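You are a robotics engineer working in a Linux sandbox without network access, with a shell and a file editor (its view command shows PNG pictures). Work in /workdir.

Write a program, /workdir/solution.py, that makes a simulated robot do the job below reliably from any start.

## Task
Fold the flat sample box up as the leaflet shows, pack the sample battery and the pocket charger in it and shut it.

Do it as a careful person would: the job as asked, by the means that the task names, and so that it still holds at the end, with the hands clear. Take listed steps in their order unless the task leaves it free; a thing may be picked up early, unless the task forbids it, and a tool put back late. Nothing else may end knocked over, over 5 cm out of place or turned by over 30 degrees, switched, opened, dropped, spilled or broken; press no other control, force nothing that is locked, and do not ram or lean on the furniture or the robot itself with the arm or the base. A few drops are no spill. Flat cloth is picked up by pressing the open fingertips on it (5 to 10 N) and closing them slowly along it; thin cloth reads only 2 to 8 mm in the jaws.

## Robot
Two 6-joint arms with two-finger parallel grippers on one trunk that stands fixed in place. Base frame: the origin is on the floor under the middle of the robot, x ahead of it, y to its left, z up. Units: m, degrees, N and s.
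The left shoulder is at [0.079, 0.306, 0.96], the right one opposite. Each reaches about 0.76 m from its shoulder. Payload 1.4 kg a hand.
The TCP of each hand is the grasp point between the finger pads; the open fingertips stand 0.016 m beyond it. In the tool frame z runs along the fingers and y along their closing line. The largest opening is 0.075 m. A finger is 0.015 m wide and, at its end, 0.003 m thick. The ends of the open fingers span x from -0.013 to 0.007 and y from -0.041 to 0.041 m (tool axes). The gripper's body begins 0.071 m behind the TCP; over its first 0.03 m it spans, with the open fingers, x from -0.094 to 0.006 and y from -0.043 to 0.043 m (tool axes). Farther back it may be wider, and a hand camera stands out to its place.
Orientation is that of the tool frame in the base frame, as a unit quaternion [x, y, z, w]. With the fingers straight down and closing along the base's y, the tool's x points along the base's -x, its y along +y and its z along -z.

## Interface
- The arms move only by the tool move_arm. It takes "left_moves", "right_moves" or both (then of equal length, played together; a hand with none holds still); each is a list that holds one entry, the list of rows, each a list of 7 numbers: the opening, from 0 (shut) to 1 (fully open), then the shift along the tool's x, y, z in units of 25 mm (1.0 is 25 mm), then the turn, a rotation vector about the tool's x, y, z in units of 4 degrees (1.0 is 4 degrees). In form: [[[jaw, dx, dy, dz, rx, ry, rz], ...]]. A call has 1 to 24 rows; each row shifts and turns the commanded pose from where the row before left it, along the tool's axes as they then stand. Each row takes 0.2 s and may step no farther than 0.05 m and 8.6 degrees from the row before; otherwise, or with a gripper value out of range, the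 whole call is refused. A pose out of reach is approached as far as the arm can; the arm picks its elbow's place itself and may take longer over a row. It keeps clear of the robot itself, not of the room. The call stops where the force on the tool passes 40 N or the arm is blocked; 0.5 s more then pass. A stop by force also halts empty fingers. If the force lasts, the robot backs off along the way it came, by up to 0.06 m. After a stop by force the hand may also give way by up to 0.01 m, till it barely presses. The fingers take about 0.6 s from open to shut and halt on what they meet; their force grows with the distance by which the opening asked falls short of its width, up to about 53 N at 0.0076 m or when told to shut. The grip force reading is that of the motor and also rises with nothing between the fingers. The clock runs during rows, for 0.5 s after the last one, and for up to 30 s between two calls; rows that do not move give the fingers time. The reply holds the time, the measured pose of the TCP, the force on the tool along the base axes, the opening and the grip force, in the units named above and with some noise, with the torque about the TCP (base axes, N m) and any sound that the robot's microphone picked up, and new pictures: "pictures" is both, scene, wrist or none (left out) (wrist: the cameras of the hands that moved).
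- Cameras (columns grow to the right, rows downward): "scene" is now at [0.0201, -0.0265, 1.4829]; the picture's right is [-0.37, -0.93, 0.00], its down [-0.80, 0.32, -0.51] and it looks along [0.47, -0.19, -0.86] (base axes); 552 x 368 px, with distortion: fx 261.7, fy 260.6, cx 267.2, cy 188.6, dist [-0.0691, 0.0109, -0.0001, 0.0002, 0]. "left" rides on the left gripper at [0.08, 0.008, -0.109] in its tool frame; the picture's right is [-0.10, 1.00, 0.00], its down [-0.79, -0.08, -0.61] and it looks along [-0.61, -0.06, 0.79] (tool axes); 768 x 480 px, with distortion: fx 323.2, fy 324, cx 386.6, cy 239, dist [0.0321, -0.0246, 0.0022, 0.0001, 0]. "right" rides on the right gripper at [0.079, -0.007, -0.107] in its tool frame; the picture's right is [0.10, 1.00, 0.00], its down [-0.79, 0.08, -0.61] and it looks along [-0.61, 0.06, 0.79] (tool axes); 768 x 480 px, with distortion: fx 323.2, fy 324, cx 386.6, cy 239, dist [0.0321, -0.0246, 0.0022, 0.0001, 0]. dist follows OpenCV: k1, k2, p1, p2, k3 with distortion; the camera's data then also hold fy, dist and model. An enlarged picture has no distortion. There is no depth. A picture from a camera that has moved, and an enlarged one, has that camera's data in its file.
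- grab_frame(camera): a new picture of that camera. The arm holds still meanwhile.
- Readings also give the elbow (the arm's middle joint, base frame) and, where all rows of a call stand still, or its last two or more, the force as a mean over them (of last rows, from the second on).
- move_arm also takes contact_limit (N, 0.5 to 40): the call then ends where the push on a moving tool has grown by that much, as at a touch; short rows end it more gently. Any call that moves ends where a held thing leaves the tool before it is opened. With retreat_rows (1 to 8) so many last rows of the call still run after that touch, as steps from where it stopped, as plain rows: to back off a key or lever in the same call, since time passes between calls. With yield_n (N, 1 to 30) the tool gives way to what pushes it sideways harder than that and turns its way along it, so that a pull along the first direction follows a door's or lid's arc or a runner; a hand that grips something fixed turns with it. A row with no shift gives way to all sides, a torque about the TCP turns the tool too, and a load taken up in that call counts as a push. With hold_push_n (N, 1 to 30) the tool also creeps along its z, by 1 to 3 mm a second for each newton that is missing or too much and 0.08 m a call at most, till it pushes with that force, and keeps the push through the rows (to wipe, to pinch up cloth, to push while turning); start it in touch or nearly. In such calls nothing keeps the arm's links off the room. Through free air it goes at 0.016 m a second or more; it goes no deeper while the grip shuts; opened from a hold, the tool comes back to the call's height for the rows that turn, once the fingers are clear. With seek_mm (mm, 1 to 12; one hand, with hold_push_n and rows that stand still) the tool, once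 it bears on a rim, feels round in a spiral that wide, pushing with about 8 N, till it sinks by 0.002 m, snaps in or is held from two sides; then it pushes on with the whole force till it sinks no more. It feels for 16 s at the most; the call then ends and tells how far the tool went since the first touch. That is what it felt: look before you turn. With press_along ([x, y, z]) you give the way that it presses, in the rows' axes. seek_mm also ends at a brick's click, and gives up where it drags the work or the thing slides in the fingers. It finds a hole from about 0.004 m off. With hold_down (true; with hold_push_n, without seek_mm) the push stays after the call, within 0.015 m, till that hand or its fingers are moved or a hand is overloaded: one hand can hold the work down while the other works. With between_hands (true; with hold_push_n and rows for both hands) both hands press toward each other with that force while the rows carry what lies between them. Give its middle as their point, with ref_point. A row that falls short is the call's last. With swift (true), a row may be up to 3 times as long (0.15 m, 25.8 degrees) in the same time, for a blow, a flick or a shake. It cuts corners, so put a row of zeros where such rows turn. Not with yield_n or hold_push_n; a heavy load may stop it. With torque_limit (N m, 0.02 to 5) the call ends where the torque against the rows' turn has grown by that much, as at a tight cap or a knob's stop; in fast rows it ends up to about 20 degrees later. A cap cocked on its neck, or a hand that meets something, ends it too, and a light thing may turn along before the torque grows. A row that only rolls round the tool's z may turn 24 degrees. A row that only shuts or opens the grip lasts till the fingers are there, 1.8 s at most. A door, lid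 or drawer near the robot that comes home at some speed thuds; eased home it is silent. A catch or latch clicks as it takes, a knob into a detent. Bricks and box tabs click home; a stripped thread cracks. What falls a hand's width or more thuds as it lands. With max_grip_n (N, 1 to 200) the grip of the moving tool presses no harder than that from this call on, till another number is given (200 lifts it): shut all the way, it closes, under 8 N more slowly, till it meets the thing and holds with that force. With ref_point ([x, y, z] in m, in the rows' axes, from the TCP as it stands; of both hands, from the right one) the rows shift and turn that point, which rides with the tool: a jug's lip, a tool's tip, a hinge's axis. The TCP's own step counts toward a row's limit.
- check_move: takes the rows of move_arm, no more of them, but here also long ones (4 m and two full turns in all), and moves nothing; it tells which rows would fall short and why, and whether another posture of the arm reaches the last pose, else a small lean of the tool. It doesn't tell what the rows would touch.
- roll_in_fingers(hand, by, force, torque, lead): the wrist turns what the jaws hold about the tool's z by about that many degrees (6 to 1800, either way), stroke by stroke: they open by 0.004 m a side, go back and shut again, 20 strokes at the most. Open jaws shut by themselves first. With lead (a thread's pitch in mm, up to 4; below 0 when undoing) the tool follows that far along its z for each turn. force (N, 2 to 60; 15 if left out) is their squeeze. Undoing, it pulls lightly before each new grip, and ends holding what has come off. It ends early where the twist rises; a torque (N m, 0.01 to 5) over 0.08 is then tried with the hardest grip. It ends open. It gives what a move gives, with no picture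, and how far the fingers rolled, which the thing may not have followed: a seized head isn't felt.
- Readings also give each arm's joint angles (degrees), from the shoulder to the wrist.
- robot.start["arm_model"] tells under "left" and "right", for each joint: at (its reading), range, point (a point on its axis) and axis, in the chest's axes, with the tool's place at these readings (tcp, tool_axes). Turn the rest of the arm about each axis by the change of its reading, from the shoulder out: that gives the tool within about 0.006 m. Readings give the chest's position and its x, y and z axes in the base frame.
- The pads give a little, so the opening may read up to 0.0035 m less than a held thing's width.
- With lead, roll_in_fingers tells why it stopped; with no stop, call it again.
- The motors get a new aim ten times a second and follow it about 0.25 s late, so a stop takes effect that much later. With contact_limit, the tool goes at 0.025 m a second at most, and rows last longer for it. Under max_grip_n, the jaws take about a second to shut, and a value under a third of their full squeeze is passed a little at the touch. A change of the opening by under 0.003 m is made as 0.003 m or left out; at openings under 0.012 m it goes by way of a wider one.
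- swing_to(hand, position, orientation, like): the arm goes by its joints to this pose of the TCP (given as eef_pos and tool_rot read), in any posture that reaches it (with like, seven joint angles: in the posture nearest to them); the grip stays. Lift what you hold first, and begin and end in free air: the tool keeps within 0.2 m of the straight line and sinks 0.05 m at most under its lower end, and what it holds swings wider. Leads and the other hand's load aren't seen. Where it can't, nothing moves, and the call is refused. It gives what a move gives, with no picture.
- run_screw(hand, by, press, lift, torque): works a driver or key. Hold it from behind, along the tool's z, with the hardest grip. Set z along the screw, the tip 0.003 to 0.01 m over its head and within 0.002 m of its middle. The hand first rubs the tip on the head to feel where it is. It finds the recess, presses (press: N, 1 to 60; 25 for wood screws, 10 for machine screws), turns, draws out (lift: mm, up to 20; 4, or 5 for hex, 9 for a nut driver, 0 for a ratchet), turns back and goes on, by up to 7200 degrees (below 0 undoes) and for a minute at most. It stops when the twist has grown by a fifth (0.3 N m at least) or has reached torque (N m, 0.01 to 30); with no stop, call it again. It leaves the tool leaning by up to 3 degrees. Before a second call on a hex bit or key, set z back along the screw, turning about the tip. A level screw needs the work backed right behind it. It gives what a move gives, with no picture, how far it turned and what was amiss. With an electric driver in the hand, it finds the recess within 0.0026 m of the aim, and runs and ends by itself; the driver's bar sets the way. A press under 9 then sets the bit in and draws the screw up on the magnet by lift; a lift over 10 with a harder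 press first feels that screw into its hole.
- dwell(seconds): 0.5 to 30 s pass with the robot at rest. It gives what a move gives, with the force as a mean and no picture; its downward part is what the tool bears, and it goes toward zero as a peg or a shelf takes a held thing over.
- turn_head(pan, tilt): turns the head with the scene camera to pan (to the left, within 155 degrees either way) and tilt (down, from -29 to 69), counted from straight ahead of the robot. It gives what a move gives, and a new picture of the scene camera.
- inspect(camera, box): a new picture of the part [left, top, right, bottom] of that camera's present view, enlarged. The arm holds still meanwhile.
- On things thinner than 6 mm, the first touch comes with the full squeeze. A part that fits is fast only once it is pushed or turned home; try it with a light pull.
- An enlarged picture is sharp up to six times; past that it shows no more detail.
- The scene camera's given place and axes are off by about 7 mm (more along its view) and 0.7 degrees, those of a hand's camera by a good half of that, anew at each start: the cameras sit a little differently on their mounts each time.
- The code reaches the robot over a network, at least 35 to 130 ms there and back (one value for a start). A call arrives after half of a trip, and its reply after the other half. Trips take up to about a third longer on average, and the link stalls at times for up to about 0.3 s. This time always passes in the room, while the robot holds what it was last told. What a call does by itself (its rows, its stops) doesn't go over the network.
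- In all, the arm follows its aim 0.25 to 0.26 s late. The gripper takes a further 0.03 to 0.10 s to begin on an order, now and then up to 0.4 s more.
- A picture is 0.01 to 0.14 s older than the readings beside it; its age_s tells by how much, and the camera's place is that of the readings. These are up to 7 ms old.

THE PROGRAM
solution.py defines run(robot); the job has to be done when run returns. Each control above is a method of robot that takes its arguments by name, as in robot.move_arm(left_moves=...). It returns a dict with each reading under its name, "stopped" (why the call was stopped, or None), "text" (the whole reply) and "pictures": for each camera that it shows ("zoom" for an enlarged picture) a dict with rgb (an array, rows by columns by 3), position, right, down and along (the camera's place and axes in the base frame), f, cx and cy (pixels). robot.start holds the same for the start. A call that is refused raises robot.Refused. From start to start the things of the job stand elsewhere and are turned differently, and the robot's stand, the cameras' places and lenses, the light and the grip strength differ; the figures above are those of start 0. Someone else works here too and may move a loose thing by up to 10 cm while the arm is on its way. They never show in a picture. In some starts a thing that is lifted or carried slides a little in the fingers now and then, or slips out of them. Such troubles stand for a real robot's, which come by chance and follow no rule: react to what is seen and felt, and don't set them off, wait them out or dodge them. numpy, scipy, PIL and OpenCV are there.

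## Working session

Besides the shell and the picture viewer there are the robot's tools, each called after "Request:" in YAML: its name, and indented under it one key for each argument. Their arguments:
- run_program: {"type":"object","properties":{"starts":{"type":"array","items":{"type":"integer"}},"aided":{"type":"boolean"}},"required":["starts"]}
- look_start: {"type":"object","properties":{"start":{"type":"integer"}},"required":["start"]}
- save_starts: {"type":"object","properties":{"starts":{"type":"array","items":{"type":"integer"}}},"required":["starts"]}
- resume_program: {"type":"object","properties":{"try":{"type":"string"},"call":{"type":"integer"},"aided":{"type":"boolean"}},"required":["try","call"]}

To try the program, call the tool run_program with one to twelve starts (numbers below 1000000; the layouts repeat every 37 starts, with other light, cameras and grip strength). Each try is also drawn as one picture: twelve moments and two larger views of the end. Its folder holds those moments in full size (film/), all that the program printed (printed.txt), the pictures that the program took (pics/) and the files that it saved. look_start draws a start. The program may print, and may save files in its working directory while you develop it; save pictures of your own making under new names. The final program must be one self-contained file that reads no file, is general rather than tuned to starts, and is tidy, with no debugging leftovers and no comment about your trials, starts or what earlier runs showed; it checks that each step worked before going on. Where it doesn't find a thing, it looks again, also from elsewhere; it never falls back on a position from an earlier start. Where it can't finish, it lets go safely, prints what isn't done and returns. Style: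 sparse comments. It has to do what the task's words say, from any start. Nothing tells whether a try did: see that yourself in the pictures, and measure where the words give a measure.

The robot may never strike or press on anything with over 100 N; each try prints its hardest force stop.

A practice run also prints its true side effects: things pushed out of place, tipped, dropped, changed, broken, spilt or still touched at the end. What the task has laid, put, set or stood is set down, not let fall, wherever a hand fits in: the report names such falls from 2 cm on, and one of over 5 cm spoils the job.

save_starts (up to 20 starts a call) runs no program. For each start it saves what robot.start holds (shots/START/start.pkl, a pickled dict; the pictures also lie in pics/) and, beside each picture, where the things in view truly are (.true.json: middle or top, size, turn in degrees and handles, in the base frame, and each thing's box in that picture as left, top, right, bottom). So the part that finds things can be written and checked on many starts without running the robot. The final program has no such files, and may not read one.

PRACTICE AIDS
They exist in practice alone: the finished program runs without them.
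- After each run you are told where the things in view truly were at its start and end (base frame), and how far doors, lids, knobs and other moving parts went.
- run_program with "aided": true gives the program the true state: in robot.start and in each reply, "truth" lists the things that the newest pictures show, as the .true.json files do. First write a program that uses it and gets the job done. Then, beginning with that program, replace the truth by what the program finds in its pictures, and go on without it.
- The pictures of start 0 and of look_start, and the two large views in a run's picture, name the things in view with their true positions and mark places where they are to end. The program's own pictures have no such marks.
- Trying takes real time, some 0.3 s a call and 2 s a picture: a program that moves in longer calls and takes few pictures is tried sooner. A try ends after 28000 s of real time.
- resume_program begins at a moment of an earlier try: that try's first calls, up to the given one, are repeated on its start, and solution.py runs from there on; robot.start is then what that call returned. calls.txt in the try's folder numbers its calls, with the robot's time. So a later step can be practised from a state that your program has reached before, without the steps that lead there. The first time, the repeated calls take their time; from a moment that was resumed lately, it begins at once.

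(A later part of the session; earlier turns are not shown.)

```bash
cd /workdir && ls dev runs && cat dev/lib0.py
```

```text
dev:
an1.py
an2.py
e1.py
e2.py
e3.py
e4.py
e5.py
geo.py
lib0.py
o1.py
rect.py
s1.py
sheet.py

runs:
002_start0
004_start5
005_start5
006_start11
007_start11
008_start11
009_start11
010_start11
011_start11
012_start11
013_start11
014_start11
015_start17
import numpy as np
from scipy.spatial.transform import Rotation as Rot
np.set_printoptions(precision=4,suppress=True,linewidth=200)
def rot(axis,deg):
    a=np.asarray(axis,float); return Rot.from_rotvec(a/np.linalg.norm(a)*np.radians(deg)).as_matrix()
DOWN=np.diag([-1.,1,-1])
Z=np.array([0,0,1.])
class Rig:
    def __init__(s,robot):
        s.robot=robot; s.last=robot.start; s.cmd={}; s.jaw={}
        for h in ('left','right'):
            s.cmd[h]=s.pose(h); s.jaw[h]=min(1,s.last[h+'_grip_width']/0.075)
    def pose(s,h): return np.array(s.last[h+'_eef_pos']),Rot.from_quat(s.last[h+'_tool_rot']).as_matrix()
    def rows(s,h,way,step,turn):
        p,R=s.cmd[h]; out=[]; jaw=s.jaw[h]
        for w in way:
            q,S=np.asarray(w[0],float),w[1]
            if len(w)>2: jaw=w[2]
            rv=Rot.from_matrix(R.T@S).as_rotvec()
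            n=max(1,int(np.ceil(max(np.linalg.norm(q-p)/step,np.degrees(np.linalg.norm(rv))/turn)-1e-9)))
            d=(q-p)/n
            for i in range(n):
                out.append([jaw,*(R.T@d/0.025),*(np.degrees(rv)/n/4)])
                R=R@Rot.from_rotvec(rv/n).as_matrix()
            p,R=q,S
        return out,(p,R),jaw
    def go(s,left=None,right=None,step=0.04,turn=8,**kw):
        rows={}
        for h,w in (('left',left),('right',right)):
            if w: rows[h],s.cmd[h],s.jaw[h]=s.rows(h,w,step,turn)
        n=max(map(len,rows.values()))
        for h in rows: rows[h]+=[[s.jaw[h],0,0,0,0,0,0]]*(n-len(rows[h]))
        pic=kw.pop('pictures',None)
        for i in range(0,n,24):
            a={h+'_moves':[[[float(v) for v in x] for x in r[i:i+24]]] for h,r in rows.items()}
            if pic and i+24>=n: a['pictures']=pic
            s.last=s.robot.move_arm(**a,**kw)
            for h in rows:
                for k in s.last:
                    if k.startswith(h+' hand'): print('SHORT',k,s.last[k]); s.cmd[h]=s.pose(h)
            if s.last['stopped']:
                print('STOPPED',s.last['stopped'])
                for h in rows: s.cmd[h]=s.pose(h)
                break
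        return s.last
    def show(s,tag=''):
        for h in ('left','right'):
            p,R=s.pose(h); q,S=s.cmd[h]
            print(tag,h,'t',s.last['t'],p,'err mm',np.round((p-q)*1e3,1),'deg',np.round(np.degrees(Rot.from_matrix(R@S.T).as_rotvec()),1),'F',s.last[h+'_contact_force'],'w',s.last[h+'_grip_width'],s.last[h+'_joint angles'])
    def one(s,h,tag=''):
        p,R=s.pose(h); q,S=s.cmd[h]
        print(tag,h[0],p,'err',np.round((p-q)*1e3,1),'deg',np.round(np.degrees(Rot.from_matrix(R@S.T).as_rotvec()),1),'F',s.last[h+'_contact_force'],'w',s.last[h+'_grip_width'])
def box_of(pic,p,half):
    d=np.asarray(p)-pic['position']; x=d@pic['right']/(d@pic['along']); y=d@pic['down']/(d@pic['along'])
    k=1+pic['dist'][0]*(x*x+y*y)
    u,v=pic['cx']+pic['f']*x*k,pic['cy']+pic['f']*y*k
    return [int(u-half*1.5),int(v-half),int(u+half*1.5),int(v+half)]
def tell(r,tag=''):
    out=[]
    for t in r.get('truth',[]):
        n=t['name'].replace('flat sample box','').strip()
        if n=='': out.insert(0,f"box {t['centre']} yaw {t['yaw']} tilt {t.get('tilt')}")
        elif 'now' in t and abs(t['now'])>0.4: out.append(f"{n}={t['now']}")
    print('  TRUTH',tag,'; '.join(out))
def tool(az,tilt,roll=0):
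    return rot(Z,az)@rot([0,1,0],-tilt)@DOWN@rot(Z,roll)
class Kin:
    IDX=[0,1,3,4,5,6]
    def __init__(s,start,h):
        m=start['arm_model'][h]; i=s.IDX
        s.at=np.radians(np.array(m['at'])[i]); s.axis=np.array(m['axis'])[i]; s.axis/=np.linalg.norm(s.axis,axis=1)[:,None]
        chest=np.array([0,0,0.96])
        s.point=np.array(m['point'])[i]+chest; s.lim=np.radians(np.array(m['range'])[i])
        s.tcp=np.array(m['tcp'])+chest; s.R=Rot.from_matrix(np.array(m['tool_axes']).T).as_matrix()
    def fk(s,q):
        R=np.eye(3);t=np.zeros(3);pts=[];ax=[]
        Rs=Rot.from_rotvec(s.axis*(q-s.at)[:,None]).as_matrix()
        for k in range(6):
            pts.append(R@s.point[k]+t);ax.append(R@s.axis[k])
            t=t+R@(s.point[k]-Rs[k]@s.point[k]);R=R@Rs[k]
        return R@s.tcp+t,R@s.R,np.array(pts),np.array(ax)
    def ik(s,p,R,q=None,it=40):
        q=s.at.copy() if q is None else q.copy()
        for _ in range(it):
            a,S,pts,ax=s.fk(q)
            e=np.r_[p-a,0.2*Rot.from_matrix(R@S.T).as_rotvec()]
            if np.linalg.norm(e)<1e-4: break
            J=np.r_[np.cross(ax,a-pts).T,0.2*ax.T]
            d=np.linalg.solve(J.T@J+1e-4*np.eye(6),J.T@e)
            q=np.clip(q+d*min(1,0.4/np.abs(d).max()),s.lim[:,0],s.lim[:,1])
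        return q,np.linalg.norm(e)

def frame(z,x):
    z=np.asarray(z,float)/np.linalg.norm(z); y=np.cross(z,x); y/=np.linalg.norm(y)
    return np.c_[np.cross(y,z),y,z]
def sc(a): return np.sin(np.radians(a)),np.cos(np.radians(a))
TIP=np.array([-0.003,0,0.016])
BODYR=np.array([0.035,0.01,0.02,0.035,0.04,0.02,0.02,0.028,0.025,0.012,0.026,0.048])
def balls(k,q):
    p,R,pts,ax=k.fk(q)
    return np.array([pts[3],pts[4],pts[5],(pts[4]+pts[3])/2,pts[3]*0.7+pts[2]*0.3,p+R@[-0.083,0.03,-0.085],p+R@[-0.083,-0.03,-0.085],p+R@[-0.005,0.03,-0.085],p+R@[-0.005,-0.03,-0.085],p+R@[0.08,0,-0.11],p,pts[4]-ax[4]*0.04])
def margins(k,tip,R):
    q,e=k.ik(tip-R@TIP,R,np.radians([30,50,70,50,90,0.]))
    X=balls(k,q); dx=X[:,0]-0.166;dz=X[:,2]-0.868
    body=(np.hypot(np.maximum(dx,0),np.maximum(dz,0))+np.minimum(np.maximum(dx,dz),0)-BODYR).min()
    table=(X[:,2]-0.74-np.array([.04,.04,.035,.04,.04,.015,.015,.015,.015,.018,-1,.04])).min()
    return e,body,table,np.degrees(q)
def boxpose(r):
    for t in r['truth']:
        if t['name']=='flat sample box':
            O=np.array(t['centre']);O[2]=0.74; return O,rot(Z,t['yaw'])
```

```bash
cd /workdir && cat dev/e5.py && cat dev/rect.py dev/o1.py dev/sheet.py && ls runs/015_start17 && head -c 3000 runs/015_start17/printed.txt && tail -n 60 runs/015_start17/calls.txt
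```

```text
import pickle
def run(robot):
    g=Rig(robot); K={h:Kin(robot.start,h) for h in ('left','right')}
    park={'left':([0.27,0.52,0.98],tool(30,0),0),'right':([0.27,-0.52,0.98],tool(-30,0),0)}
    g.go(left=[park['left']],right=[park['right']],max_grip_n=10)
    r=robot.turn_head(pan=0,tilt=60); scn=r['pictures']['scene']; O,Bx=boxpose(r)
    C=O+Bx@[0,0.05,0]
    z=robot.inspect(camera='scene',box=box_of(scn,C,70))
    log=[('scene',z)]; rng=np.random.default_rng(1)
    for h,sg in (('left',-1),('right',1)):
        n=0
        while n<26:
            tip=C+[rng.uniform(-0.12,0.08),rng.uniform(-0.15,0.15),rng.uniform(0.05,0.16)]
            R=tool(sg*rng.uniform(0,100),rng.uniform(0,55),rng.uniform(-100,100))
            q0=np.radians(np.array(g.last[h+'_joint angles'])[Kin.IDX])
            e,b,t,q=margins(K[h],tip,R)
            if e>1e-3 or b<0.02 or t<0.02 or abs(q[5])>100 or abs(q[4]-90)>55 or abs(q[3])>80 or q[2]<25: continue
            q=np.radians(q); way=[]
            for u in np.linspace(0,1,7)[1:]:
                p,S,_,_=K[h].fk(q0+(q-q0)*u); way.append((p+[0,0,0.05*np.sin(np.pi*u)],S,n%2))
            r=g.go(**{h:way},pictures='wrist',step=0.045); log.append(('view',h,g.cmd[h],r)); n+=1
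        q0=np.radians(np.array(g.last[h+'_joint angles'])[Kin.IDX])
        for tilt,az,roll in ((0,10,0),(35,20,0),(30,60,60)):
            R=tool(sg*az,tilt,sg*roll); T=np.array([0.42,-sg*0.33,0.74])-R@TIP
            g.go(**{h:[(g.pose(h)[0]+[0,0,0.05],g.cmd[h][1],0),(T+[0,0,0.12],R,0),(T+[0,0,0.03],R,0)]})
            for d in ((0,0,-.01),(0,0,-.02),(0,0,-.03),(.015,0,-.03),(-.015,0,-.03),(0,0,-.03),(0,.015,-.03),(0,-.015,-.03),(0,0,-.03),(0,0,-.04),(0,0,-.02),(0,0,-.01)):
                g.go(**{h:[(T+d,R,0)]*3},step=0.01); log.append(('press',h,g.cmd[h],g.last))
        g.go(**{h:[(g.pose(h)[0]+[0,0,0.15],g.cmd[h][1],0),park[h]]})
    for l in log:
        for p in l[-1].get('pictures',{}).values(): pass
    pickle.dump((robot.start,log),open('cal.pkl','wb'))
import pickle,numpy as np,cv2
def project(pic,P):
    d=np.asarray(P,float)-pic['position']; z=d@pic['along']; x=d@pic['right']/z; y=d@pic['down']/z
    k1,k2,p1,p2,k3=pic.get('dist',[0]*5); r=x*x+y*y; k=1+k1*r+k2*r*r+k3*r**3
    return np.stack([pic['cx']+pic['f']*(x*k+2*p1*x*y+p2*(r+2*x*x)),pic['cy']+pic.get('fy',pic['f'])*(y*k+p1*(r+2*y*y)+2*p2*x*y)],-1)
if __name__=='__main__':
    T=[]
    for k in range(20):
        pic=pickle.load(open(f'shots/{k}/start.pkl','rb'))['pictures']['scene']
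        X,Y=np.meshgrid(np.arange(0.9,0.1,-0.003),np.arange(0.6,-0.6,-0.003),indexing='ij')
        uv=project(pic,np.stack([X,Y,0*X+0.74],-1)).astype(np.float32)
        im=cv2.remap(pic['rgb'],uv[...,0],uv[...,1],cv2.INTER_LINEAR)[...,::-1].copy()
        for x in (0.2,0.3,0.4,0.5,0.6,0.7,0.8):
            v=int((0.9-x)/0.003); im[v,::6]=(0,0,255); cv2.putText(im,str(x),(0,v),0,0.35,(0,0,255))
        im[::6,200]=(0,0,255);cv2.putText(im,str(k),(360,20),0,0.7,(255,0,0),2)
        T.append(im)
    cv2.imwrite('pics/s.png',np.vstack([np.hstack(T[i:i+5]) for i in range(0,20,5)]))
import sys,json;sys.path.insert(0,'dev')
from rect import *
def load(f):
    j=json.load(open(f[:-4]+'.json'))
    p={k:(np.array(v) if isinstance(v,list) else v) for k,v in j.items()}; p['rgb']=cv2.imread(f)[...,::-1].copy(); return p
if __name__=='__main__':
    S=0.0003
    Y,X=np.meshgrid(np.arange(-0.22,0.33,S),np.arange(0.165,-0.165,-S))
    out=None
    for n in (10,11,12):
        pic=load(f'runs/004_start5/pics/0{n}_zoom.png')
        uv=project(pic,np.stack([X+0.386,Y-0.048,0*X+0.743],-1)).astype(np.float32)
        im=cv2.remap(pic['rgb'],uv[...,0],uv[...,1],cv2.INTER_CUBIC)[...,::-1].copy()
        m=(uv[...,0]>2)&(uv[...,0]<pic['rgb'].shape[1]-3)&(uv[...,1]>2)&(uv[...,1]<pic['rgb'].shape[0]-3)
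        if out is None: out=im
        else: out[m]=im[m]
    cv2.imwrite('pics/rect.png',out);print(out.shape)
import sys
from PIL import Image, ImageDraw
def sheet(files,cols=3,out='pics/s.png',w=None):
    ims=[Image.open(f).convert('RGB') for f in files]
    W=w or ims[0].size[0]; H=int(W*2/3)
    o=Image.new('RGB',(W*cols,H*((len(ims)+cols-1)//cols)))
    for k,(i,f) in enumerate(zip(ims,files)):
        s=min(W/i.size[0],H/i.size[1]); i=i.resize((int(i.size[0]*s),int(i.size[1]*s)),Image.LANCZOS)
        ImageDraw.Draw(i).text((3,3),f.split('/')[-1],fill=(255,0,0)); o.paste(i,((k%cols)*W,(k//cols)*H))
    o.save(out)
if __name__=='__main__':
    sheet(sys.argv[3:],int(sys.argv[1]),w=int(sys.argv[2]) or None)
cal.pkl
calls.txt
film
film.png
pics
printed.txt
solution.py
SHORT left hand out of reach, approached as far as the arm can row 3 (row 3: the arm can't take that pose from this posture; short by 0.01 m and 2.0 degrees)
STOPPED stopped in row 3 (left hand): the force on the tool passed its limit at 41 N (the readings are from after the stop); the commanded pose is now the measured one
STOPPED stopped in row 4 (left hand): the force on the tool passed its limit at 48 N (the readings are from after the stop); the commanded pose is now the measured one
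STOPPED stopped in row 2 (left hand): the force on the tool passed its limit at 47 N (the readings are from after the stop); the commanded pose is now the measured one
STOPPED stopped in row 5 (left hand): the force on the tool passed its limit at 41 N (the readings are from after the stop); the commanded pose is now the measured one
STOPPED stopped in row 4 (left hand): the force on the tool passed its limit at 58 N (the readings are from after the stop); the commanded pose is now the measured one
STOPPED stopped in row 4 (left hand): the force on the tool passed its limit at 45 N (the readings are from after the stop); the commanded pose is now the measured one
STOPPED stopped in row 4 (left hand): the force on the tool passed its limit at 49 N (the readings are from after the stop); the commanded pose is now the measured one
STOPPED stopped in row 4 (left hand): the force on the tool passed its limit at 44 N (the readings are from after the stop); the commanded pose is now the measured one
STOPPED stopped in row 2 (right hand): the force on the tool passed its limit at 44 N (the readings are from after the stop); the commanded pose is now the measured one
STOPPED stopped in row 4 (right hand): the force on the tool passed its limit at 50 N (the readings are from after the stop); the commanded pose is now the measured one
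STOPPED stopped in row 2 (right hand): the force on the tool passed its limit at 51 N (the readings are from after the stop); the commanded pose is now the measured one
STOPPED stopped in row 3 (right hand): the force on the tool passed its limit at 60 N (the readings are from after the stop); the commanded pose is now the measured one
STOPPED stopped in row 5 (right hand): the force on the tool passed its limit at 44 N (the readings are from after the stop); the commanded pose is now the measured one
STOPPED stopped in row 4 (right hand): the force on the tool passed its limit at 59 N (the readings are from after the stop); the commanded pose is now the measured one
STOPPED stopped in row 4 (right hand): the force on the tool passed its limit at 48 N (the readings are from after the stop); the commanded pose is now the measured one
STOPPED stopped in row 4 (right hand): the force on the tool passed its limit at 52 N (the readings are from after the stop); the commanded pose is now the measured one
76 167.2 s move_arm
77 169.0 s move_arm
78 172.3 s move_arm
79 175.3 s move_arm
80 178.3 s move_arm
81 182.6 s move_arm
82 186.4 s move_arm
83 188.2 s move_arm
84 191.3 s move_arm
85 194.3 s move_arm
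86 196.3 s move_arm
87 199.3 s move_arm
88 202.8 s move_arm
89 205.8 s move_arm
90 209.7 s move_arm
91 213.8 s move_arm
92 216.8 s move_arm
93 218.6 s move_arm
94 221.6 s move_arm
95 223.4 s move_arm
96 228.3 s move_arm
97 230.1 s move_arm
98 231.3 s move_arm
99 232.5 s move_arm
100 233.9 s move_arm
101 235.5 s move_arm
102 236.9 s move_arm
103 238.3 s move_arm
104 239.9 s move_arm
105 241.3 s move_arm
106 242.5 s move_arm
107 243.9 s move_arm
108 245.1 s move_arm
109 247.7 s move_arm
110 249.5 s move_arm
111 250.7 s move_arm
112 251.7 s move_arm
113 253.0 s move_arm
114 254.6 s move_arm
115 255.5 s move_arm
116 256.7 s move_arm
117 258.2 s move_arm
118 259.4 s move_arm
119 260.8 s move_arm
120 262.1 s move_arm
121 263.8 s move_arm
122 266.4 s move_arm
123 268.2 s move_arm
124 269.4 s move_arm
125 270.6 s move_arm
126 272.0 s move_arm
127 273.6 s move_arm
128 275.0 s move_arm
129 276.4 s move_arm
130 278.0 s move_arm
131 279.4 s move_arm
132 280.6 s move_arm
133 282.0 s move_arm
134 283.2 s move_arm
135 286.0 s move_arm
```

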